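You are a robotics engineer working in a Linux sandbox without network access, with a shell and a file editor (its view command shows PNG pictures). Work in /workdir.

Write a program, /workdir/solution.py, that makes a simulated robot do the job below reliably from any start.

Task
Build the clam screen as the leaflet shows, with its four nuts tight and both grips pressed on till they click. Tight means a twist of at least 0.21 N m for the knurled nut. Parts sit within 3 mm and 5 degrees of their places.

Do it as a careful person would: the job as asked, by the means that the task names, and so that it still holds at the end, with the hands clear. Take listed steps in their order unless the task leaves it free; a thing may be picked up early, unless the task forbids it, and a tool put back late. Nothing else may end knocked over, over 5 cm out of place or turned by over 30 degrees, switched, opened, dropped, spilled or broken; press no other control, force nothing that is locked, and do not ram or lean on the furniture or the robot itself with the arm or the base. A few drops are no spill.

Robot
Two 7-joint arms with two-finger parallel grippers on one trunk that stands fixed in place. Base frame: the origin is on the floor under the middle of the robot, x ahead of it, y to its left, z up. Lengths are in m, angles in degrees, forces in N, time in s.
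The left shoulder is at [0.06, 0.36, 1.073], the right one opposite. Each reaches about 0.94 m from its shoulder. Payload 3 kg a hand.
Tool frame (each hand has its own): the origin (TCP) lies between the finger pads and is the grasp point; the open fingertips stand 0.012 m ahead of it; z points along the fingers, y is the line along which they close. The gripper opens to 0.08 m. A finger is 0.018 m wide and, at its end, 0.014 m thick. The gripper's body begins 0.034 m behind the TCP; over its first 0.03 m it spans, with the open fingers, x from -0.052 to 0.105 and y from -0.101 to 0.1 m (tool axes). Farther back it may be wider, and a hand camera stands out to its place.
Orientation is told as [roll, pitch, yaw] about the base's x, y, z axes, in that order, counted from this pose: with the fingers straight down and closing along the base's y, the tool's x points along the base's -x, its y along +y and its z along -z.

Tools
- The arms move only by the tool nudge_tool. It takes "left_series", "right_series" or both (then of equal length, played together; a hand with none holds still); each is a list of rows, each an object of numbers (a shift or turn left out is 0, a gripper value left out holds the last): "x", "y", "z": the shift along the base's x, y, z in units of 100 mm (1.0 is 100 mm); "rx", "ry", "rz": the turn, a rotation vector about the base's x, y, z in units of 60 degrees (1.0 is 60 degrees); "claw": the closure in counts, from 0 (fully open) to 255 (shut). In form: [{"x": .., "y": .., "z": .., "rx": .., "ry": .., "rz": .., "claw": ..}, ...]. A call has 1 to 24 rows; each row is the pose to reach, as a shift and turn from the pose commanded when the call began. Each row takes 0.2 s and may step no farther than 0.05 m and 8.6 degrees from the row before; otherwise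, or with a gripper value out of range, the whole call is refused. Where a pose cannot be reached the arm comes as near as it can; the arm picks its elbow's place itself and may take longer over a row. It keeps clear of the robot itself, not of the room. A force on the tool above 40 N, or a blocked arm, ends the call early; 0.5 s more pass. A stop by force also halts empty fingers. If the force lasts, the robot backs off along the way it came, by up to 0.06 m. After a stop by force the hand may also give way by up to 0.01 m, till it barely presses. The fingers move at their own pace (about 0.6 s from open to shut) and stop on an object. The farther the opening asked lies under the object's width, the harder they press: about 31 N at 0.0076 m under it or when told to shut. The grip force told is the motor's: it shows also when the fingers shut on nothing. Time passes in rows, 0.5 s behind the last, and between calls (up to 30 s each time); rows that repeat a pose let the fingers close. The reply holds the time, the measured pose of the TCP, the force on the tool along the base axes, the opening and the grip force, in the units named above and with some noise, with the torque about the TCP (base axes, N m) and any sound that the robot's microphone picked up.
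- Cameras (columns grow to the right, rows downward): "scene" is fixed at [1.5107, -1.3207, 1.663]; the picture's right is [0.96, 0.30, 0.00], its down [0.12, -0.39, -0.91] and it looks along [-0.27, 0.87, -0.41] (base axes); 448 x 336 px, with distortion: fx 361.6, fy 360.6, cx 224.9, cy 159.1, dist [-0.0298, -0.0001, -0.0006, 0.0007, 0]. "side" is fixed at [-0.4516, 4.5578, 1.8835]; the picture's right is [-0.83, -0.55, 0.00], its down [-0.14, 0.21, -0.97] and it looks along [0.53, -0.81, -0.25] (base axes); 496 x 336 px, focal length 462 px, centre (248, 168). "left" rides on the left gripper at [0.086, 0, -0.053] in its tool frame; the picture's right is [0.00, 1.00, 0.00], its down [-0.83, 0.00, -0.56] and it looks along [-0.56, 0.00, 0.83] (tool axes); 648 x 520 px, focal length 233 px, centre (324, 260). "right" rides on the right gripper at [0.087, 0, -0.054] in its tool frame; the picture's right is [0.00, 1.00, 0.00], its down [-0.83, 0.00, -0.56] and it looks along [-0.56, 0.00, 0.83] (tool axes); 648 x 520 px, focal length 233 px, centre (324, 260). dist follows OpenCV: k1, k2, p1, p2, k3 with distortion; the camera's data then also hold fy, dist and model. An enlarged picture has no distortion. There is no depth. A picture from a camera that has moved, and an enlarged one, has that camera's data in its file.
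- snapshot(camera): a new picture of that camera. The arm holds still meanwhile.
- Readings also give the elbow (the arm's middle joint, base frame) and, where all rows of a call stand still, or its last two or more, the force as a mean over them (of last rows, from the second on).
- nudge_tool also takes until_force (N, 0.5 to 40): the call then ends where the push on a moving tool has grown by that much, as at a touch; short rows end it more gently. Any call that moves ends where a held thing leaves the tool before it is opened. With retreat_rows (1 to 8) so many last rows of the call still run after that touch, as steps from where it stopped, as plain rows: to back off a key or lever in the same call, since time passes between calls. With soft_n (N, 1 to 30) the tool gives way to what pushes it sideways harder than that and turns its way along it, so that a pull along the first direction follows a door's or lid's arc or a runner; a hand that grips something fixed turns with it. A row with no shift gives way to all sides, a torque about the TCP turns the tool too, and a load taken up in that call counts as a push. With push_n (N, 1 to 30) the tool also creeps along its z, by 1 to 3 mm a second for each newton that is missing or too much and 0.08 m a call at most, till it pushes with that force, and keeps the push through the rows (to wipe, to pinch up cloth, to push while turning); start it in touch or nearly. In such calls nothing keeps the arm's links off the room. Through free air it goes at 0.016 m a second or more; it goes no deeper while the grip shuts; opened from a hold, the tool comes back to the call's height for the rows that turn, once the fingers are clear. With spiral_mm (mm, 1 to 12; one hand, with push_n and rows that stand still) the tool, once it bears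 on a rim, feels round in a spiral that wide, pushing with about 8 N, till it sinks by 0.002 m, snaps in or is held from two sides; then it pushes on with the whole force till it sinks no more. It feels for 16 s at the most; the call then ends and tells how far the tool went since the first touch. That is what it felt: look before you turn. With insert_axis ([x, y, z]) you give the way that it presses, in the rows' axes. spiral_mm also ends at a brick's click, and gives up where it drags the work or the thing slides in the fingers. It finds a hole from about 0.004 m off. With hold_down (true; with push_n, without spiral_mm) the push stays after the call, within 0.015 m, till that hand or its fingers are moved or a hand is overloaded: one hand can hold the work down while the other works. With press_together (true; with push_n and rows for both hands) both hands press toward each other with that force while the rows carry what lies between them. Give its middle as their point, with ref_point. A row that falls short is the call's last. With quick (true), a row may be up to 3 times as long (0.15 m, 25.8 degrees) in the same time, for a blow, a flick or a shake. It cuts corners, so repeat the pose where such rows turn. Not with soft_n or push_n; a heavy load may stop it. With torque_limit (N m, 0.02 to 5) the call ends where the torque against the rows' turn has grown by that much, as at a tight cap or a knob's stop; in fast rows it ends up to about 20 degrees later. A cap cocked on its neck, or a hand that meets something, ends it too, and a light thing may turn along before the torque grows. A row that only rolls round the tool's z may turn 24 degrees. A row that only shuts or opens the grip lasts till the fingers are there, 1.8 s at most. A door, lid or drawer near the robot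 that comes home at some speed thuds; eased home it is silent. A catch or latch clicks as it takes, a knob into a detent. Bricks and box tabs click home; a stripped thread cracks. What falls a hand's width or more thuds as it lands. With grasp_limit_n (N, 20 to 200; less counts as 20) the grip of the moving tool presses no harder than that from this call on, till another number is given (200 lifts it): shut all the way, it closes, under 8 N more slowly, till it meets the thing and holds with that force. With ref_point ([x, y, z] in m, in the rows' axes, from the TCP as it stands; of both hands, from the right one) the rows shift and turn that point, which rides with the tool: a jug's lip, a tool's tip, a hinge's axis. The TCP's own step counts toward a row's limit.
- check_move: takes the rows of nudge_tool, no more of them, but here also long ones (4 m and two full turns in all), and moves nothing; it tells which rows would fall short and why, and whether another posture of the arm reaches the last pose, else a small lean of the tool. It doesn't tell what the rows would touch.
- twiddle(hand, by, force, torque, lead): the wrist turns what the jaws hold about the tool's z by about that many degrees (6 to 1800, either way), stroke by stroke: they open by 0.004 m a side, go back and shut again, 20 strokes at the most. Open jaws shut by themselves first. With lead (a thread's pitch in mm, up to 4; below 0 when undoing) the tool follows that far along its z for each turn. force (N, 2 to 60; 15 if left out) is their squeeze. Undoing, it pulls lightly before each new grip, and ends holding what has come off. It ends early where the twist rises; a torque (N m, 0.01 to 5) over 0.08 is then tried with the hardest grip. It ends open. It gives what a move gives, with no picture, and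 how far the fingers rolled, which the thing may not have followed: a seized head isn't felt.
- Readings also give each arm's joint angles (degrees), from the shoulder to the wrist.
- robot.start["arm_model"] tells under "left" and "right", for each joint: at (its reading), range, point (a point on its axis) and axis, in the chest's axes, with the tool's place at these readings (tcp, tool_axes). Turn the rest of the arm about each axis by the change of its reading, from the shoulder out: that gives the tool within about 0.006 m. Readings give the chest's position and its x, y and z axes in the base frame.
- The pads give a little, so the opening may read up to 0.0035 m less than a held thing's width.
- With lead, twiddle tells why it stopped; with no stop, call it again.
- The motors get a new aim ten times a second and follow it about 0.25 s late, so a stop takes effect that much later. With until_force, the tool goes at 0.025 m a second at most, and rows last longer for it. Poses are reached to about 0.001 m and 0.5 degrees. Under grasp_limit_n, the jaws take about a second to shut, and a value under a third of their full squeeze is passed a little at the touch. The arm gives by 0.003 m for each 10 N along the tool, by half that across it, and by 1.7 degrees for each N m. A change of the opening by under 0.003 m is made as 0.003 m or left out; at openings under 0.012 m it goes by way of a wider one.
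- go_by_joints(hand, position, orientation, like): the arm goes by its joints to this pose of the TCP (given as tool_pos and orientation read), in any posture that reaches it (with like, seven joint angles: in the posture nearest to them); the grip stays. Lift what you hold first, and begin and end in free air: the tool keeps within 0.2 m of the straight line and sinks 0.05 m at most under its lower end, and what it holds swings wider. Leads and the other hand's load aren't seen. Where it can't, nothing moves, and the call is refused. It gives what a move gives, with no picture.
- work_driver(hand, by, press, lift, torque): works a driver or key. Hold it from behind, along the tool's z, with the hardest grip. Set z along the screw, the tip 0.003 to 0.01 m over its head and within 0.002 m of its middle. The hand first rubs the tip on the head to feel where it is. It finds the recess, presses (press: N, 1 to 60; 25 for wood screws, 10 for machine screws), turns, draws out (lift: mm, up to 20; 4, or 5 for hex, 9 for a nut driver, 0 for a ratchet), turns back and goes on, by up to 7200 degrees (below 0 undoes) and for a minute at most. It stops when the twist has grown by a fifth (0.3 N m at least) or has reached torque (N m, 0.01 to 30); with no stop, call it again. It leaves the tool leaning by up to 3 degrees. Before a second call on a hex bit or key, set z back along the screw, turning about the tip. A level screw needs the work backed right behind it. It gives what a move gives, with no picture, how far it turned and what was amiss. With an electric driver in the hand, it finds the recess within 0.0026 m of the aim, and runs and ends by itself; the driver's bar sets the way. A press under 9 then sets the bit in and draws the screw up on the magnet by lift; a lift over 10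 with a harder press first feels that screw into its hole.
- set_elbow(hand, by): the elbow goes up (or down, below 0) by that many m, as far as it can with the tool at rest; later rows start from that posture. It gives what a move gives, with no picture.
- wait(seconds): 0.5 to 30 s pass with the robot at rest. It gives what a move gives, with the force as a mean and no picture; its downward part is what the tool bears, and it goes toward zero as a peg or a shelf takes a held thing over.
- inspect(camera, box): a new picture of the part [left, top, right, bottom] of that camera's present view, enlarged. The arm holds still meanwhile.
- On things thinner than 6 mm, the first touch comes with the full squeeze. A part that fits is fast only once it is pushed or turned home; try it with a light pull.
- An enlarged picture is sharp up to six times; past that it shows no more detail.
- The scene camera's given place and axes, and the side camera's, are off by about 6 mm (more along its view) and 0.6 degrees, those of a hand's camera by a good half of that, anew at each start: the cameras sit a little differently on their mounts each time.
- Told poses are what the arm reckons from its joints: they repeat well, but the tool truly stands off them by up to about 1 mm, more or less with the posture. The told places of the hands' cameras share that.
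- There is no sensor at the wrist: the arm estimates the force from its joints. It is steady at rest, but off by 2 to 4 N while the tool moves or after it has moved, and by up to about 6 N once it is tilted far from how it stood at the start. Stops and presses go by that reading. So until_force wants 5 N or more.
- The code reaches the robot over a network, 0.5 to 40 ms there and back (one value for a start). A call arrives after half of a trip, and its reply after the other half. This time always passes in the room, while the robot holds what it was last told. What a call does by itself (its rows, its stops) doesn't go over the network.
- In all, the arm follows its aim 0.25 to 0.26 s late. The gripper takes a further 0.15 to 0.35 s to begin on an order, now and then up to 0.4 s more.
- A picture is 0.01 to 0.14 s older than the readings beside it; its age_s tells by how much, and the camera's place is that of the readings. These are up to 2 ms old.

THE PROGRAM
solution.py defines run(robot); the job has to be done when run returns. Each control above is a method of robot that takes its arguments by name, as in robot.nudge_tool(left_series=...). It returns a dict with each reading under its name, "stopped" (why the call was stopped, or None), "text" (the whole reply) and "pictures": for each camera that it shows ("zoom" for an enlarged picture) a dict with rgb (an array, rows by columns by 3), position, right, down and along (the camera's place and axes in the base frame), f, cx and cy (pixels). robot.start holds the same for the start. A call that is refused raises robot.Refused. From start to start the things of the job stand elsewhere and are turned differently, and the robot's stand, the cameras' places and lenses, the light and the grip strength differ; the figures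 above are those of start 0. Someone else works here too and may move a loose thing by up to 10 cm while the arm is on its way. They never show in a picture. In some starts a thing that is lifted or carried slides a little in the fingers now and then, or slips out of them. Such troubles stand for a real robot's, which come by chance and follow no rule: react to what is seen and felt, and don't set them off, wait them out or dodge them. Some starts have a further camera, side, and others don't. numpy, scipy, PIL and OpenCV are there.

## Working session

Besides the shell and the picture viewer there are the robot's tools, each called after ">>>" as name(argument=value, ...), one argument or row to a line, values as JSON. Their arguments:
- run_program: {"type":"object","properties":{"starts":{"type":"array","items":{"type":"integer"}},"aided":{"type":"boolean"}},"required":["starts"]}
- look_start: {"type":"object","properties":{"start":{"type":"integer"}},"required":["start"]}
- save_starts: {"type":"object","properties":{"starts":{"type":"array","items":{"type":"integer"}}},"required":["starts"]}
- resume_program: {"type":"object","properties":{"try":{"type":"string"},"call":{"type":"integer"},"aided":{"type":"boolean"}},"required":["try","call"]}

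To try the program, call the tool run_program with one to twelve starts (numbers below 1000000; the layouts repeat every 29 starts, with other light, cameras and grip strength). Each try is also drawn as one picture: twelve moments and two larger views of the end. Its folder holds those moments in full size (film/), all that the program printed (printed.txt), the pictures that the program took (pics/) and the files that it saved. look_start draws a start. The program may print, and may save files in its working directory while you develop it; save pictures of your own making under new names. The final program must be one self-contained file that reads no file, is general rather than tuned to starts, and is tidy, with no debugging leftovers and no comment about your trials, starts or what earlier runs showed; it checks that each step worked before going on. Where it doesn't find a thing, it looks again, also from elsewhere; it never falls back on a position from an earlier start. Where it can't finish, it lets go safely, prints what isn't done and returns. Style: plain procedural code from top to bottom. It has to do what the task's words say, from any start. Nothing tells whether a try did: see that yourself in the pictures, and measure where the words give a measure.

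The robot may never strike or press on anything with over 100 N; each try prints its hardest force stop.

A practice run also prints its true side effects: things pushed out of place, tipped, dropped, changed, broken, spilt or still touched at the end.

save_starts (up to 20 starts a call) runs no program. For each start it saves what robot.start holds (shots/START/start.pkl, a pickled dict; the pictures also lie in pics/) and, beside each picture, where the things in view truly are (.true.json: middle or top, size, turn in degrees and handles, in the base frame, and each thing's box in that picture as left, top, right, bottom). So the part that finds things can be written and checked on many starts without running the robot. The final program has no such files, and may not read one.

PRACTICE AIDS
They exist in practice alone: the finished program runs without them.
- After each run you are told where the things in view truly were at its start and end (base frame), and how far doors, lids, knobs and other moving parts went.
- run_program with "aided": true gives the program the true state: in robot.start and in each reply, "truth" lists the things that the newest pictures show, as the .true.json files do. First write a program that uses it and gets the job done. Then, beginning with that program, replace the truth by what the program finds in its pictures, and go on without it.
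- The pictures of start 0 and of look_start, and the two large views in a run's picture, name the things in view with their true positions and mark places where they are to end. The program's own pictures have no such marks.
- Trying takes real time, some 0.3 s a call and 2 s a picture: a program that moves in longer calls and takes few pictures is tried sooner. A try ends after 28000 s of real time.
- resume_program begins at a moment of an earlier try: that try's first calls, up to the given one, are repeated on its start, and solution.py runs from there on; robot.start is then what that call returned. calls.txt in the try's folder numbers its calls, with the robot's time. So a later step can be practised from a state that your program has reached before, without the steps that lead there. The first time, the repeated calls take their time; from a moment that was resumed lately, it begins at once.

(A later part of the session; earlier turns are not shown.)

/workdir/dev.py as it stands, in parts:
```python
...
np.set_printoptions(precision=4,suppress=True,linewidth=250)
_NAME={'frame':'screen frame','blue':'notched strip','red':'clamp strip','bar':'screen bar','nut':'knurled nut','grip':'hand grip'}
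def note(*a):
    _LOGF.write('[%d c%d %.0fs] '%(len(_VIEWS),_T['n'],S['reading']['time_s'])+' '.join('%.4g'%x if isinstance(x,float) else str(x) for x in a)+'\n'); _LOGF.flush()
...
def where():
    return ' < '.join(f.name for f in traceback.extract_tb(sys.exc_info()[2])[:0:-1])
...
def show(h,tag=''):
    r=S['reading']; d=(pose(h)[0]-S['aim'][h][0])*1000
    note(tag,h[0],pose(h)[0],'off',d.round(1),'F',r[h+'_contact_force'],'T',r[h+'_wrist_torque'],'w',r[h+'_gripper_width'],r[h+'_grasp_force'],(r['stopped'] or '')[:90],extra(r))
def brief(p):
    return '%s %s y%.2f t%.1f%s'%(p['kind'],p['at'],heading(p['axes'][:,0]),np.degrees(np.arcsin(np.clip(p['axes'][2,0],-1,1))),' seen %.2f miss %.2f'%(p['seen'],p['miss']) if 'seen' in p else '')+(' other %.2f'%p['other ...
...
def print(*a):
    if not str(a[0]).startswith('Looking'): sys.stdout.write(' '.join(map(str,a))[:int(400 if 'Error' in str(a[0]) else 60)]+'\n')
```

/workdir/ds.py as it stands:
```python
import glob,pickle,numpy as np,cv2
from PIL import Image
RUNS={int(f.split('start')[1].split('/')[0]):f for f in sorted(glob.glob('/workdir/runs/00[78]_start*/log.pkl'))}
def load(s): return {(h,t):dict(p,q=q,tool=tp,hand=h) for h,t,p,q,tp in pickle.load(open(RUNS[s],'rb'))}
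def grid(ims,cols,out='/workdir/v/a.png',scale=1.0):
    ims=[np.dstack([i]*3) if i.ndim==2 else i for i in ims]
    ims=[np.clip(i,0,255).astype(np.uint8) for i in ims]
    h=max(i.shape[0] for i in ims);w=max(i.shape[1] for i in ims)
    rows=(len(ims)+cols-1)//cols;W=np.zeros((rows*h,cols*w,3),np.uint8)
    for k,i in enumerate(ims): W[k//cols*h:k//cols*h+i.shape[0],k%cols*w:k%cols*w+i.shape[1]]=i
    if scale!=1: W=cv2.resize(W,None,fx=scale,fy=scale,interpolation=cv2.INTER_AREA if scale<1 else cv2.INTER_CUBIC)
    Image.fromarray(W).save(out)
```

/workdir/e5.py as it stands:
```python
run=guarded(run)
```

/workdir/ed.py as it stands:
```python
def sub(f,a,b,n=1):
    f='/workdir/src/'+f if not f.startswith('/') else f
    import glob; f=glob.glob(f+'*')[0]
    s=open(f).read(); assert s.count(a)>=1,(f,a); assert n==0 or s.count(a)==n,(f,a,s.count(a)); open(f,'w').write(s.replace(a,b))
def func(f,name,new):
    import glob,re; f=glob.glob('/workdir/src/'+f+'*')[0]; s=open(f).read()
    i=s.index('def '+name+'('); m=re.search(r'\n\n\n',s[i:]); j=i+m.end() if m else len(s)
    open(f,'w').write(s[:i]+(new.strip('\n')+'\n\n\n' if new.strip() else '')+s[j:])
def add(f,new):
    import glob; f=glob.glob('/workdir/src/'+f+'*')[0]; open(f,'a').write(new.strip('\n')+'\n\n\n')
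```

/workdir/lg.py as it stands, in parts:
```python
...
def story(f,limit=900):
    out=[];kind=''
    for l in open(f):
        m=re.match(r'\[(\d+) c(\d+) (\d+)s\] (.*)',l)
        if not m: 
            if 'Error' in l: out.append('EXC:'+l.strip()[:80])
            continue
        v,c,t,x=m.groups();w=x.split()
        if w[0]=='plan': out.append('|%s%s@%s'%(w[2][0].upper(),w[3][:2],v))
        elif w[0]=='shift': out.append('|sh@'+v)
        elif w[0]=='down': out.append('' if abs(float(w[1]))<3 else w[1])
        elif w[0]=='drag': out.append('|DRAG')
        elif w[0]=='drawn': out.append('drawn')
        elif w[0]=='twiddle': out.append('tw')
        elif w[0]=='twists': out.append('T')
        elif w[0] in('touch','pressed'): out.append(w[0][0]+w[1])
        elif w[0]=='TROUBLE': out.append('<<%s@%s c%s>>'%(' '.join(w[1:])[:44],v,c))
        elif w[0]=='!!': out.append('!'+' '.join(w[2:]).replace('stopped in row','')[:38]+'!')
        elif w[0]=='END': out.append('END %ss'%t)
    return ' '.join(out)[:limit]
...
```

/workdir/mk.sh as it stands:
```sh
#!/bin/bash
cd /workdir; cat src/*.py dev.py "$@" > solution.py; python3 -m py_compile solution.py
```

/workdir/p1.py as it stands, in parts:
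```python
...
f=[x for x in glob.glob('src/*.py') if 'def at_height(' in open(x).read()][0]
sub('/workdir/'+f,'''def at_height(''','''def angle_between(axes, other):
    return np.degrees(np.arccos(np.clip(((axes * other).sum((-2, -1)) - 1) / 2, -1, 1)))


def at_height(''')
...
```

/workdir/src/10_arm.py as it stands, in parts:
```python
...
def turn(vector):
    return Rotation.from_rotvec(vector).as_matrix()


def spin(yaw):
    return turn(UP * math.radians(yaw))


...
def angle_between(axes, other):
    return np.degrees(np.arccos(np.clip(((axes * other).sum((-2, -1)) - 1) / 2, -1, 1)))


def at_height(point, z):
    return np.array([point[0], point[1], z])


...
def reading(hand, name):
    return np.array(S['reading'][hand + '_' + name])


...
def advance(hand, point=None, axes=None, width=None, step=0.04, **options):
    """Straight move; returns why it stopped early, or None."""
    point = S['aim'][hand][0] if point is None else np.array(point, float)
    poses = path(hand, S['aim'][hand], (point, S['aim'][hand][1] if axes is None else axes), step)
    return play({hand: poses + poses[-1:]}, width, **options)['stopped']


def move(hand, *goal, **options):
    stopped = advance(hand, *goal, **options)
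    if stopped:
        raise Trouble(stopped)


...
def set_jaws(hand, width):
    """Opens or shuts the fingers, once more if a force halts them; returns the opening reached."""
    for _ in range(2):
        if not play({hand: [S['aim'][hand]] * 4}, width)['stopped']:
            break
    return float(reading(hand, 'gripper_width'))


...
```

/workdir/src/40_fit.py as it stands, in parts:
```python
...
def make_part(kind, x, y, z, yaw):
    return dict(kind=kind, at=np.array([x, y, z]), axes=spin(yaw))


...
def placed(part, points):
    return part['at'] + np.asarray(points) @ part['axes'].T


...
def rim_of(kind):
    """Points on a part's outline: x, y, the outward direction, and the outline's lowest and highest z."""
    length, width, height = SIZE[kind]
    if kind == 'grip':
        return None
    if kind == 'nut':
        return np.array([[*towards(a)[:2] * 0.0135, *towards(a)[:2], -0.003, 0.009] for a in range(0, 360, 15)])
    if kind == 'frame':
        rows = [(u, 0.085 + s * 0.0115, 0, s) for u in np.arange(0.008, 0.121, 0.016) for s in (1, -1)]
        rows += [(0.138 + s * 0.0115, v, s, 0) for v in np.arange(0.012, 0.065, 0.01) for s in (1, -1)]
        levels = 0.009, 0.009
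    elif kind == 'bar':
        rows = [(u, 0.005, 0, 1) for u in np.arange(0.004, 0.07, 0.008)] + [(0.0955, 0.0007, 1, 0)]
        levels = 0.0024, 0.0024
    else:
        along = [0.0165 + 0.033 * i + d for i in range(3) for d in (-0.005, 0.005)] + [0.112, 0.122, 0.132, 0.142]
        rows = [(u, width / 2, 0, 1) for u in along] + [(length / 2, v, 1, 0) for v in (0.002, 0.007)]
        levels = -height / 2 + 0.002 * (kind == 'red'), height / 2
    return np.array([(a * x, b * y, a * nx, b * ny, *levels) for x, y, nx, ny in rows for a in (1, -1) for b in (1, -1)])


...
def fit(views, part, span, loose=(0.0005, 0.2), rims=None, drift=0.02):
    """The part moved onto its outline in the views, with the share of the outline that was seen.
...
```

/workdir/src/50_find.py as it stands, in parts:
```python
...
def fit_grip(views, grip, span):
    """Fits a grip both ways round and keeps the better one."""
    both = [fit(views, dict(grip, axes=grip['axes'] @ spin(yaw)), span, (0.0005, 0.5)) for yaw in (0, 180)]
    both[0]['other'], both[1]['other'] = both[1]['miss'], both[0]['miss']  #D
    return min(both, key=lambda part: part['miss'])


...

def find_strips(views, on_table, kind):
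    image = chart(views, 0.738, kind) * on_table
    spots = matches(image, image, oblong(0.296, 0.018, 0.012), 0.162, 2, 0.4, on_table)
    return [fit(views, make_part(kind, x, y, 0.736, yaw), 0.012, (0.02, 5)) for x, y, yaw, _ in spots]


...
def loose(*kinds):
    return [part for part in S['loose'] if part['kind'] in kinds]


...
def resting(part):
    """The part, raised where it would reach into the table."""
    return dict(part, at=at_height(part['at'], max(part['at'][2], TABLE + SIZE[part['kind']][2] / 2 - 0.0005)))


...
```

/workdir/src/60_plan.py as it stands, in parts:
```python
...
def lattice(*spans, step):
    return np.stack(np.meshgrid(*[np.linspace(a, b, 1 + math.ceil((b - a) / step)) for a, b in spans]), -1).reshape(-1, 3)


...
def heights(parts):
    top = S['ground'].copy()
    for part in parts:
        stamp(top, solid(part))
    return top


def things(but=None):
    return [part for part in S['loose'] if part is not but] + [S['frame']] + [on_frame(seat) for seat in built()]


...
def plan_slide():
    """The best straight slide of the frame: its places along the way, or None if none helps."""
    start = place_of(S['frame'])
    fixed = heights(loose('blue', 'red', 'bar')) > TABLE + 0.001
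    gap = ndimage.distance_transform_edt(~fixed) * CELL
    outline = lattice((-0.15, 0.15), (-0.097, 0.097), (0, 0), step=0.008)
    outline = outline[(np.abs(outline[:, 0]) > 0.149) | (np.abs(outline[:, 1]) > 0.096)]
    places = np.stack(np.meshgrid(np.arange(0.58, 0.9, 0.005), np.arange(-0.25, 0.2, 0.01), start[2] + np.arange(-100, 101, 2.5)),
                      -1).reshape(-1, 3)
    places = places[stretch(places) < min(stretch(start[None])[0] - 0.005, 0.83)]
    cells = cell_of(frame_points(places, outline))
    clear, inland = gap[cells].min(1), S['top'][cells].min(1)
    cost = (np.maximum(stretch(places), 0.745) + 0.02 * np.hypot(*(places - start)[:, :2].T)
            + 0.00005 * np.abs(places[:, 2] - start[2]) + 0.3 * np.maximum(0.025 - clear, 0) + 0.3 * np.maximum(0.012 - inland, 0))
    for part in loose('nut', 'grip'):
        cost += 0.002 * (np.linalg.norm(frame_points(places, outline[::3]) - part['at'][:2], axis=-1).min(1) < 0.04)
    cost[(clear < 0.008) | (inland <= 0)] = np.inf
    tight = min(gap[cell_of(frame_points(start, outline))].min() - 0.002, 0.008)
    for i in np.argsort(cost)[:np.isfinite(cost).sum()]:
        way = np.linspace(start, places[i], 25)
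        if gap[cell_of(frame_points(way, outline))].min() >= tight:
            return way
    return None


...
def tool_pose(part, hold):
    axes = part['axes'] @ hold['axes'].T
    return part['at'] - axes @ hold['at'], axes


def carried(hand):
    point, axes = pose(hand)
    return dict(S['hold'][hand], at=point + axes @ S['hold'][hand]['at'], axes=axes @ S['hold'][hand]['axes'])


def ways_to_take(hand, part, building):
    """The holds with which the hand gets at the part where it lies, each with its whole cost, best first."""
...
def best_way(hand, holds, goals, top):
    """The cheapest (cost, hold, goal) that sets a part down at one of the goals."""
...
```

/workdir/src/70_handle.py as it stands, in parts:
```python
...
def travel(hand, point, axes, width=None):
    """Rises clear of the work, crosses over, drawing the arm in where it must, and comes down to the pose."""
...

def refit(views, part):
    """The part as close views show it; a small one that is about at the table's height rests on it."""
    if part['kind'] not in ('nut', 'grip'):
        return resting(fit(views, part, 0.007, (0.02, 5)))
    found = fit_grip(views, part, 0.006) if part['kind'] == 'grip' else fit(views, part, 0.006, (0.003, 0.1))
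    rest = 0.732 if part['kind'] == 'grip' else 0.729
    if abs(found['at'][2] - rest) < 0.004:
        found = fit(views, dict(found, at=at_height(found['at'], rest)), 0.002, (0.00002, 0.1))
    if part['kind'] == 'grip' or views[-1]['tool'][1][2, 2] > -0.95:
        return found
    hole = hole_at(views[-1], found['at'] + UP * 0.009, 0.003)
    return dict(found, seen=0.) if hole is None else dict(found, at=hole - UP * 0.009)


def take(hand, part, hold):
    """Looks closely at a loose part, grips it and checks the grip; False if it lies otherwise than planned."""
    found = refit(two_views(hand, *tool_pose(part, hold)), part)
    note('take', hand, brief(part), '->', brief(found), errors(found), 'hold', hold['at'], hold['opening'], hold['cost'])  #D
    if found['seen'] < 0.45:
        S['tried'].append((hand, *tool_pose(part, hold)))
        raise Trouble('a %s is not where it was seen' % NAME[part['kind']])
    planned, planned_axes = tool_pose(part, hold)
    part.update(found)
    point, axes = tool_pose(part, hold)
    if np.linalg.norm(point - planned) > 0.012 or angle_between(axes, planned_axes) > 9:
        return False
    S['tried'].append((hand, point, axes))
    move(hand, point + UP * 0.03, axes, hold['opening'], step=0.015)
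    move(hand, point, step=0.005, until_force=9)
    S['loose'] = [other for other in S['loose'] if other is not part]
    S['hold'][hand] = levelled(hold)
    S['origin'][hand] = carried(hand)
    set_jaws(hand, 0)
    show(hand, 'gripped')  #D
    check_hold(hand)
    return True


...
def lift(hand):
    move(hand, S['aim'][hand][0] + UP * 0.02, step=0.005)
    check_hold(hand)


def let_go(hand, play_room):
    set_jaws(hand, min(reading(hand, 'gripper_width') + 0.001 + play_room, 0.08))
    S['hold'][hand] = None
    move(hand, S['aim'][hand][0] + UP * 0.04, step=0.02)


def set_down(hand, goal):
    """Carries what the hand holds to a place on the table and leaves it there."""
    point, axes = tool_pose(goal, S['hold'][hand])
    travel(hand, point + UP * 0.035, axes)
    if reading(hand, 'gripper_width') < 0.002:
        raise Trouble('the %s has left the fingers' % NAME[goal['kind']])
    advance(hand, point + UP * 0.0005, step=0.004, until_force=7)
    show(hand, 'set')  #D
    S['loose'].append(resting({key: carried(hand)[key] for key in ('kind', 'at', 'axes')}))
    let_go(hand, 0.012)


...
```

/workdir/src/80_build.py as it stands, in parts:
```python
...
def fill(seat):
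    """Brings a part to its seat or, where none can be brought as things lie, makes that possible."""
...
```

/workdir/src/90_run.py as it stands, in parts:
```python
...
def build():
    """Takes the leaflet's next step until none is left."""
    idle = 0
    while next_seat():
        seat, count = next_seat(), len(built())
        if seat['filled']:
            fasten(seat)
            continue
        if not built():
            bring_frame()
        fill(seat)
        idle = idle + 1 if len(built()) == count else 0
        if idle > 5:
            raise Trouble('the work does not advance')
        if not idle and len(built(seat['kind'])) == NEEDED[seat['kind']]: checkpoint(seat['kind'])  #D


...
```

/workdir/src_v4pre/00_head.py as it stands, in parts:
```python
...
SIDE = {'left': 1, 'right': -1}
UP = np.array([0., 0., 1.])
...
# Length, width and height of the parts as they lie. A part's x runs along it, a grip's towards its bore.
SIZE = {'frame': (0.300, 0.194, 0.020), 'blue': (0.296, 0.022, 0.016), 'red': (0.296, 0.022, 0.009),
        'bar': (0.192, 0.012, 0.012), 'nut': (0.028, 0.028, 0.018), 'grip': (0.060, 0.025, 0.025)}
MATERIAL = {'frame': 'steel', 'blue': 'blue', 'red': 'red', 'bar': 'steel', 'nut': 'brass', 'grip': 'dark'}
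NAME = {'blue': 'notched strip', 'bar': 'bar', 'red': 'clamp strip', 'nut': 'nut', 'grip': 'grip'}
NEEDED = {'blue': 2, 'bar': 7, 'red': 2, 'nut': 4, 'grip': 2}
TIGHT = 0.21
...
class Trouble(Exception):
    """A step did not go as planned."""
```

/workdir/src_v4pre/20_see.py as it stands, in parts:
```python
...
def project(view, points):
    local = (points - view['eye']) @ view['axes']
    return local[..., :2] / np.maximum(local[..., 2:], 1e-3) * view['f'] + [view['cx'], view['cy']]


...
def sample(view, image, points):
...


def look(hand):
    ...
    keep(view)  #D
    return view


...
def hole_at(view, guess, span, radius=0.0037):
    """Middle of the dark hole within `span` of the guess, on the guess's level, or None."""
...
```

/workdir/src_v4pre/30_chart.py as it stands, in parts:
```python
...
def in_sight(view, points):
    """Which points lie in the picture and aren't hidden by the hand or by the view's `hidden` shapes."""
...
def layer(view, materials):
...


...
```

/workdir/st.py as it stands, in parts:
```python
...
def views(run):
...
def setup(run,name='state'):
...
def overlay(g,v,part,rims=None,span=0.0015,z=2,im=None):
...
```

View /workdir/v/a.png

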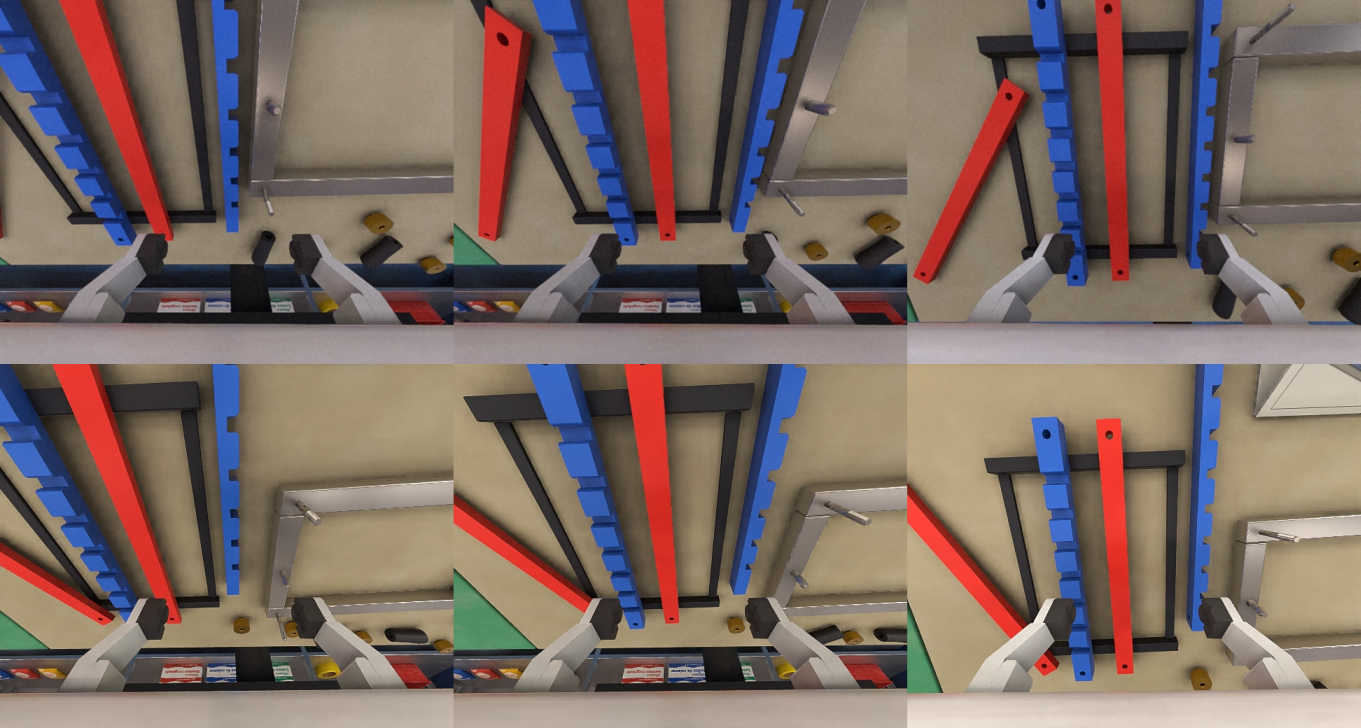

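```bash
cd /workdir && cat > p4.py <<'EOF'
from ed import *
sub('00',"""SIZE = {'frame': (0.300, 0.194, 0.020), 'blue': (0.296, 0.022, 0.016), 'red': (0.296, 0.022, 0.009),
        'bar': (0.192, 0.012, 0.012), 'nut': (0.028, 0.028, 0.018), 'grip': (0.060, 0.025, 0.025)}
MATERIAL = {'frame': 'steel', 'blue': 'blue', 'red': 'red', 'bar': 'steel', 'nut': 'brass', 'grip': 'dark'}
NAME = {'blue': 'notched strip', 'bar': 'bar', 'red': 'clamp strip', 'nut': 'nut', 'grip': 'grip'}
""","""# 'tipped' is a notched strip on its side, with the notches towards its y.
SIZE = {'frame': (0.300, 0.194, 0.020), 'blue': (0.296, 0.022, 0.016), 'tipped': (0.296, 0.016, 0.022),
        'red': (0.296, 0.022, 0.009), 'bar': (0.192, 0.012, 0.012), 'nut': (0.028, 0.028, 0.018), 'grip': (0.060, 0.025, 0.025)}
MATERIAL = {'frame': 'steel', 'blue': 'blue', 'tipped': 'blue', 'red': 'red', 'bar': 'steel', 'nut': 'brass', 'grip': 'dark'}
NAME = {'blue': 'notched strip', 'tipped': 'notched strip', 'bar': 'bar', 'red': 'clamp strip', 'nut': 'nut', 'grip': 'grip'}
""")
sub('50','''def find_strips(''','''def misfit(views, strip):
    """Share of a notched strip's silhouette in which the views disagree with it."""
    edges = np.r_[-0.148, [0.033 * i + d for i in range(-3, 4) for d in (-0.006, 0.006)], 0.148]
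    boxes = [[(u, v, z) for u in ends for v in (-0.011, 0.011) for z in (-0.008, 0 if i % 2 else 0.008)]
             for i, ends in enumerate(zip(edges, edges[1:]))]
    boxes = placed(strip, np.array(boxes) @ turn([math.pi / 2 * (strip['kind'] == 'tipped'), 0, 0]))
    probes = placed(strip, lattice((-0.12, 0.12), (-0.025, 0.025), (0, 0), step=0.0007))[None, ::3]
    wrong, count = 0, 1
    for view in views:
        shape = np.zeros(view['rgb'].shape[:2], np.uint8)
        for box in np.clip(project(view, boxes) - 0.5, -2e3, 2e3):
            cv2.fillConvexPoly(shape, cv2.convexHull(np.rint(box * 16).astype(np.int32)), 1, shift=4)
        inner, outer = (sample(view, f(shape, None), probes) > 0 for f in (cv2.erode, cv2.dilate))
        blue, visible = sample(view, layer(view, ('blue',)), probes) > 0.5, in_sight(view, probes)
        wrong += (visible & np.where(blue, ~outer, inner)).sum()
        count += (visible & outer).sum()
    return wrong / count


def fit_notched(views, strip, span):
    """Fits a notched strip upright and on either side, and keeps the best."""
    fits = [fit(views, dict(strip, kind=kind, axes=strip['axes'] @ spin(yaw)), span, (0.02, 5))
            for kind, yaw in (('blue', 0), ('tipped', 0), ('tipped', 180))]
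    note('lie', ['%.3f %.2f' % (misfit(views, part), part['seen']) for part in fits])  #D
    return min(fits, key=lambda part: misfit(views, part) + 0.003 * (part['kind'] == 'tipped'))


def find_strips(''')
sub('50',"""    return [fit(views, make_part(kind, x, y, 0.736, yaw), 0.012, (0.02, 5)) for x, y, yaw, _ in spots]""",
"""    strips = [fit(views, make_part(kind, x, y, 0.736, yaw), 0.012, (0.02, 5)) for x, y, yaw, _ in spots]
    return [fit_notched(views, strip, 0.005) for strip in strips] if kind == 'blue' else strips""")
EOF
python3 p4.py; cat > t33.py <<'EOF'
from st import *
import time
for run in ['024_start7','024_start28']+['022_start%d'%s for s in (0,1,2,3,4,6,8,9,10,11,12,13)]:
    g,S,V=setup(run,'stock0');print(run)
    vs=[g['mounted'](V[i]) for i in range(4)]
    t=time.time()
    ps=g['find_loose'](vs,'blue')
    if run<'024': continue
    for p in ps: print(g['brief'](p))
    p=[p for p in ps if p['at'][1]<0.15][0]
    print(g['brief'](g['fit_notched']([V[-4],V[-3]],p,0.007)),time.time()-t)
EOF
python3 t33.py
```

```text
024_start7
lie ['0.100 0.80', '0.094 0.90', '0.039 0.90']
lie ['0.006 0.92', '0.035 0.85', '0.052 0.85']
tipped [0.7833 0.0894 0.734 ] y-178.24 t0.2 seen 0.90 miss 1.21
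blue [0.7647 0.2342 0.7417] y0.57 t0.1 seen 0.92 miss 0.91
lie ['0.138 0.57', '0.059 1.00', '0.101 1.00']
tipped [0.789  0.0897 0.7337] y-178.09 t0.3 seen 1.00 miss 0.48 2.194737434387207
024_start28
lie ['0.084 0.82', '0.052 0.99', '0.003 0.99']
lie ['0.001 0.97', '0.024 0.85', '0.060 0.85']
tipped [0.8653 0.1296 0.7313] y-177.36 t0.1 seen 0.99 miss 0.25
blue [0.7936 0.2729 0.7403] y2.27 t-0.1 seen 0.97 miss 0.47
lie ['0.149 0.57', '0.015 1.00', '0.097 1.00']
tipped [0.8656 0.1287 0.7314] y-177.33 t0.1 seen 1.00 miss 0.27 1.9080379009246826
022_start0
lie ['0.003 0.97', '0.033 0.83', '0.069 0.83']
lie ['0.003 0.88', '0.084 0.72', '0.065 0.72']
022_start1
lie ['0.004 0.86', '0.030 0.74', '0.066 0.74']
lie ['0.006 0.86', '0.095 0.68', '0.071 0.68']
022_start2
lie ['0.013 0.97', '0.037 0.84', '0.102 0.84']
lie ['0.005 0.91', '0.040 0.73', '0.081 0.73']
022_start3
lie ['0.013 0.77', '0.076 0.67', '0.088 0.67']
lie ['0.004 0.90', '0.035 0.81', '0.047 0.81']
022_start4
lie ['0.006 0.93', '0.055 0.77', '0.031 0.77']
lie ['0.007 0.85', '0.078 0.67', '0.063 0.67']
022_start6
lie ['0.028 0.75', '0.061 0.83', '0.086 0.83']
lie ['0.004 0.94', '0.035 0.81', '0.088 0.81']
022_start8
lie ['0.024 1.00', '0.105 0.85', '0.049 0.85']
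lie ['0.006 0.90', '0.049 0.86', '0.054 0.86']
022_start9
lie ['0.002 0.97', '0.031 0.83', '0.080 0.83']
lie ['0.013 0.81', '0.079 0.69', '0.105 0.69']
022_start10
lie ['0.028 0.74', '0.085 0.66', '0.121 0.66']
lie ['0.032 0.69', '0.078 0.67', '0.097 0.67']
022_start11
lie ['0.003 0.94', '0.051 0.86', '0.037 0.86']
lie ['0.004 0.90', '0.087 0.66', '0.073 0.66']
022_start12
lie ['0.001 0.96', '0.062 0.75', '0.023 0.75']
lie ['0.002 0.90', '0.095 0.72', '0.069 0.72']
022_start13
lie ['0.018 0.86', '0.114 0.76', '0.064 0.76']
lie ['0.021 0.72', '0.084 0.67', '0.071 0.67']
```

```bash
cd /workdir && cat > t34.py <<'EOF'
from st import *
g,S,V=setup('024_start7','stock0')
vs=[g['mounted'](V[i]) for i in range(4)]
p=[p for p in g['find_loose'](vs,'blue') if p['at'][1]<0.15][0]
q=g['fit_notched']([V[-4],V[-3]],p,0.007)
ims=[overlay(g,V[i],q,z=2)[0:760,500:900] for i in (-4,-3)]+[cv2.resize(g['layer'](V[i],('blue',))*255,None,fx=2,fy=2)[0:760,500:900] for i in (-4,-3)]
grid(ims,4,scale=0.8)
for sel in ([-4,-3],[-2,-1],[-4,-3,-2,-1]): print(g['brief'](g['fit']([V[i] for i in sel],q,0.007,(0.02,5))))
EOF
python3 t34.py
```

```text
lie ['0.100 0.80', '0.094 0.90', '0.039 0.90']
lie ['0.006 0.92', '0.035 0.85', '0.052 0.85']
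lie ['0.138 0.57', '0.059 1.00', '0.101 1.00']
tipped [0.7891 0.0897 0.7337] y-178.09 t0.3 seen 1.00 miss 0.48
tipped [0.7887 0.0898 0.7349] y-178.13 t0.2 seen 1.00 miss 0.50
tipped [0.7884 0.0897 0.7341] y-178.11 t0.2 seen 1.00 miss 0.53
```

View /workdir/v/a.png

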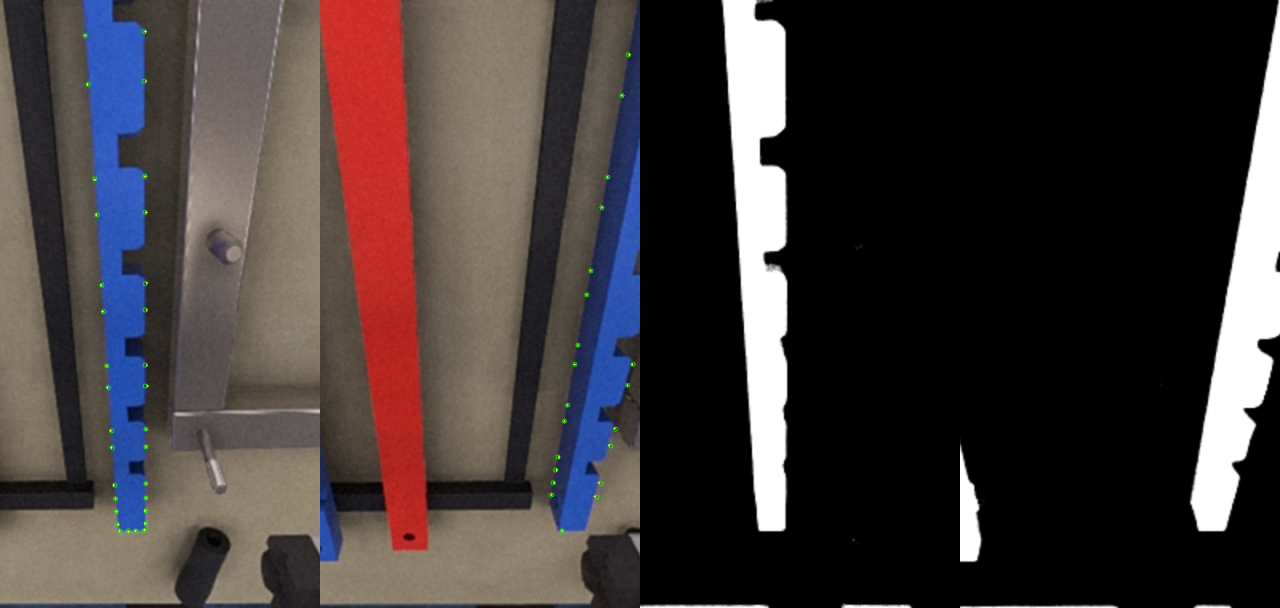

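```bash
cd /workdir && cat > p5.py <<'EOF'
from ed import *
sub('50',"for d in (-0.006, 0.006)], 0.148]","for d in (-0.005, 0.005)], 0.148]")
func('70','refit','''
def refit(views, part):
    """The part as close views show it; one that is about at the table's height rests on it."""
    if part['kind'] in ('blue', 'tipped'):
        found = fit_notched(views, part, 0.007)
    elif part['kind'] == 'grip':
        found = fit_grip(views, part, 0.006)
    else:
        found = fit(views, part, 0.007, (0.003, 0.1) if part['kind'] == 'nut' else (0.02, 5))
    rest = {'nut': 0.729, 'grip': 0.732, 'tipped': 0.731}.get(found['kind'], 0)
    if abs(found['at'][2] - rest) < 0.004:
        found = fit(views, dict(found, at=at_height(found['at'], rest)), 0.003, (0.00002, 0.1))
    if part['kind'] != 'nut' or views[-1]['tool'][1][2, 2] > -0.95:
        return resting(found)
    hole = hole_at(views[-1], found['at'] + UP * 0.009, 0.003)
    return dict(found, seen=0.) if hole is None else dict(found, at=hole - UP * 0.009)
''')
sub('70',"    if np.linalg.norm(point - planned) > 0.012 or angle_between(axes, planned_axes) > 9:","    if part['kind'] != hold['kind'] or np.linalg.norm(point - planned) > 0.012 or angle_between(axes, planned_axes) > 9:")
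func('70','set_down','''
def carry(hand, goal):
    """Carries what the hand holds to a free place and lowers it there."""
    point, axes = tool_pose(goal, S['hold'][hand])
    travel(hand, point + UP * 0.035, axes)
    if reading(hand, 'gripper_width') < 0.002:
        raise Trouble('the %s has left the fingers' % NAME[goal['kind']])
    advance(hand, point + UP * 0.0005, step=0.004, until_force=7)
    show(hand, 'set')  #D


def set_down(hand, goal):
    carry(hand, goal)
    S['loose'].append(resting({key: carried(hand)[key] for key in ('kind', 'at', 'axes')}))
    let_go(hand, 0.012)


def stand_up(strip):
    """Lays a tipped strip across the frame, rolled so far that it sinks onto its base as the fingers open."""
    goals = []
    for sign in (1, -1):
        flat = S['frame']['axes'] @ spin(90 - 90 * sign)
        edge, axes = placed(S['frame'], (0, 0.05 * sign, 0.01)), flat @ turn([math.radians(42), 0, 0])
        goals.append(dict(kind='tipped', at=edge + axes @ (0, 0.008, 0.011), axes=axes,
                          upright=dict(kind='blue', at=edge + flat @ (0, -0.011, 0.008), axes=flat)))
    top = heights(things(but=strip))
    cost, hold, goal, hand = min([(*best_way(hand, ways_to_take(hand, strip, False), goals, top), hand) for hand in SIDE],
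                                 key=lambda plan: plan[0])
    if not np.isfinite(cost):
        raise Trouble('a notched strip cannot be stood up')
    note('standup', cost, hand, brief(goal), hold['at'])  #D
    if take(hand, strip, hold):
        lift(hand)
        S['tried'].append((hand, *tool_pose(goal, hold)))
        carry(hand, goal)
        look(hand)  #D
        for width in (0.025, 0.04, 0.06):
            set_jaws(hand, width)
        S['hold'][hand] = None
        look(hand)  #D
        move(hand, S['aim'][hand][0] - S['aim'][hand][1][:, 2] * 0.05, step=0.01)
        S['loose'].append(goal['upright'])
''')
sub('60',"""    elif kind == 'bar':
        rows""","""    elif kind == 'tipped':
        rows = [(along * (1 - side / 90), side, pitch, 0, tip, abs(pitch) / 25 + abs(along) * 20 + tip * 100) for side in (0, 180)
                for along in (-0.0825, -0.05, -0.0165, 0.0165, 0.05, 0.0825) for pitch in (-8, 0, 8) for tip in (0.004, 0.006)]
    elif kind == 'bar':
        rows""")
sub('60',"loose('blue', 'red', 'bar')","loose('blue', 'tipped', 'red', 'bar')")
sub('90',"""        fill(seat)
""","""        if loose('tipped'):
            stand_up(loose('tipped')[0])
        else:
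            fill(seat)
""")
sub('/workdir/dev.py',"_NAME={'frame'","_NAME={'tipped':'notched strip','frame'")
sub('/workdir/lg.py',"        elif w[0]=='drag'","        elif w[0]=='standup': out.append('|UP@'+v)\n        elif w[0]=='drag'")
EOF
python3 p5.py; ./mk.sh e5.py; cat > t35.py <<'EOF'
from st import *
for s in (7,28):
    g,S,V=setup('024_start%d'%s,'stock0')
    vs=[g['mounted'](V[i]) for i in range(4)]
    g['errors']=lambda p:''
    g['take_stock'](vs)
    way=g['plan_slide']();print(way[[0,-1]], g['stretch'](way[[0,-1]]))
    S['frame']=g['make_frame'](way[-1]); S['loose']=[p for p in S['loose'] if p['kind'] not in('nut','grip')]
    g['take']=lambda *a:False
    g['stand_up'](g['loose']('tipped')[0])
EOF
python3 t35.py
```

```text
seated blue 4 0.01 0.2
lie ['0.101 0.80', '0.086 0.90', '0.039 0.90']
lie ['0.006 0.92', '0.026 0.85', '0.042 0.85']
stock frame [ 0.7936 -0.0817  0.7305] y90.97 t-0.1 seen 0.92 miss 1.15 bl ti ba ba ba ba ba ba ba re re nu nu nu nu gr gr  ['', '', '', '', '', '', '', '', '', '', '', '', '', '', '', '', '']
[[  0.7936  -0.0817  90.9722]
 [  0.645   -0.1    100.9722]] [0.9017 0.7615]Traceback (most recent call last):
  File "/workdir/t35.py", line 10, in <module>
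    g['stand_up'](g['loose']('tipped')[0])
    ~~~~~~~~~~~~~^^^^^^^^^^^^^^^^^^^^^^^^^
  File "<string>", line 1209, in stand_up
Trouble: a notched strip cannot be stood up
```

```bash
cd /workdir && cat > t35.py <<'EOF'
from st import *
for s in (7,28):
    g,S,V=setup('024_start%d'%s,'stock0');S['tried']=[]
    vs=[g['mounted'](V[i]) for i in range(4)]
    g['errors']=lambda p:'';g['note']=lambda *a:None
    g['take_stock'](vs)
    way=g['plan_slide']();print(way[[0,-1]], g['stretch'](way[[0,-1]]))
    S['frame']=g['make_frame'](way[-1]); S['loose']=[p for p in S['loose'] if p['kind'] not in('nut','grip')]
    g['take']=lambda *a:False
    p=g['loose']('tipped')[0];top=g['heights'](g['things'](but=p))
    hs=[h for h in g['holds_for']('tipped',False) if h['opening']<0.025]
    poses=[g['tool_pose'](p,h) for h in hs]
    print((g['room'](top,poses,hs[0]['opening']).reshape(12,6)[:,2:4].T*1000).round(1)); print(g['postures']('left',poses)[1].reshape(12,6)[:,2].round())
    bw=g['best_way']
    def spy(hand,holds,goals,top):
        print(hand,len(holds))
        if hand=='left':
          for goal in goals:
            poses=[g['tool_pose'](dict(goal,at=goal['at']+g['UP']*0.003),h) for h in hs]
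            print((g['room'](top,poses,0.022).reshape(12,6)[:,2:4].T*1000).round(1)); print(g['postures']('left',poses)[1].reshape(12,6)[:,2].round())
        r=bw(hand,holds,goals,top);print(r[0]);return r
    g['best_way']=spy
    try: g['stand_up'](p)
    except g['Trouble'] as t: print(t)
EOF
python3 t35.py
```

```text
[[  0.7936  -0.0817  90.9722]
 [  0.645   -0.1    100.9722]] [0.9017 0.7615]
[[  4.5   4.6   4.7   4.8   4.9 -10.  -10.    4.9   4.8   4.7   4.6   4.5]
 [  6.5   6.6   6.7   6.8   6.9  -8.   -8.    6.9   6.8   6.7   6.6   6.5]]
[-210. -108.   16.   35.   42.   47.   47.   42.   35.   16. -108. -210.]
left 68
[[-4.6 -4.6 -4.6 -4.6 -4.6 -4.6 -4.6 -4.6 -4.6 -4.6 -4.6 -4.6]
 [-3.1 -3.1 -3.1 -3.1 -3.1 -3.1 -3.1 -3.1 -3.1 -3.1 -3.1 -3.1]]
[-279. -216. -146.  -68.   12.   28.  -16.  -27.  -69. -143. -213. -277.]
[[-4.6 -4.6 -4.6 -4.6 -4.6 -4.6 -4.6 -4.6 -4.6 -4.6 -4.6 -4.6]
 [-3.1 -3.1 -3.1 -3.1 -3.1 -3.1 -3.1 -3.1 -3.1 -3.1 -3.1 -3.1]]
[ 2. -2. 38. 36. 32. 26. 26. 32. 36. 39. 40. 37.]
inf
right 4
inf
a notched strip cannot be stood up
[[ 0.7643 -0.0738 93.7195]
 [ 0.63   -0.06   91.2195]] [0.8674 0.7454]
[[-173.8 -152.7   -7.7    2.1    2.2    2.2    2.2    2.2    2.1   -7.7 -152.7 -173.8]
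 [-171.8 -150.7   -5.7    4.1    4.2    4.2    4.2    4.2    4.1   -5.7 -150.7 -171.8]]
[-376. -306. -222. -121.   13.   34.   34.   13. -121. -222. -306. -376.]
left 40
[[-4.6 -4.6 -4.6 -4.6 -4.6 -4.6 -4.6 -4.6 -4.6 -4.6 -4.6 -4.6]
 [-3.1 -3.1 -3.1 -3.1 -3.1 -3.1 -3.1 -3.1 -3.1 -3.1 -3.1 -3.1]]
[-190. -131.  -65.    7.   23.   32.   10.    7.    1.  -64. -128. -184.]
[[-4.6 -4.6 -4.6 -4.6 -4.6 -4.6 -4.6 -4.6 -4.6 -4.6 -4.6 -4.6]
 [-3.1 -3.1 -3.1 -3.1 -3.1 -3.1 -3.1 -3.1 -3.1 -3.1 -3.1 -3.1]]
[20. 16. 11.  5.  0. -5. 35. 36. 36. 31. 27. 23.]
inf
right 0
inf
a notched strip cannot be stood up
```

```bash
cd /workdir && python3 - <<'EOF'
from ed import *
sub('70',"(0, 0.05 * sign, 0.01)","(0, 0.062 * sign, 0.01)")
EOF
python3 t35.py 2>&1 | grep -v "^ *\[" ; ./mk.sh e5.py
```

```text
left 68
3.2545906779294014
right 4
inf
left 40
4.766547974219197
right 0
inf
```

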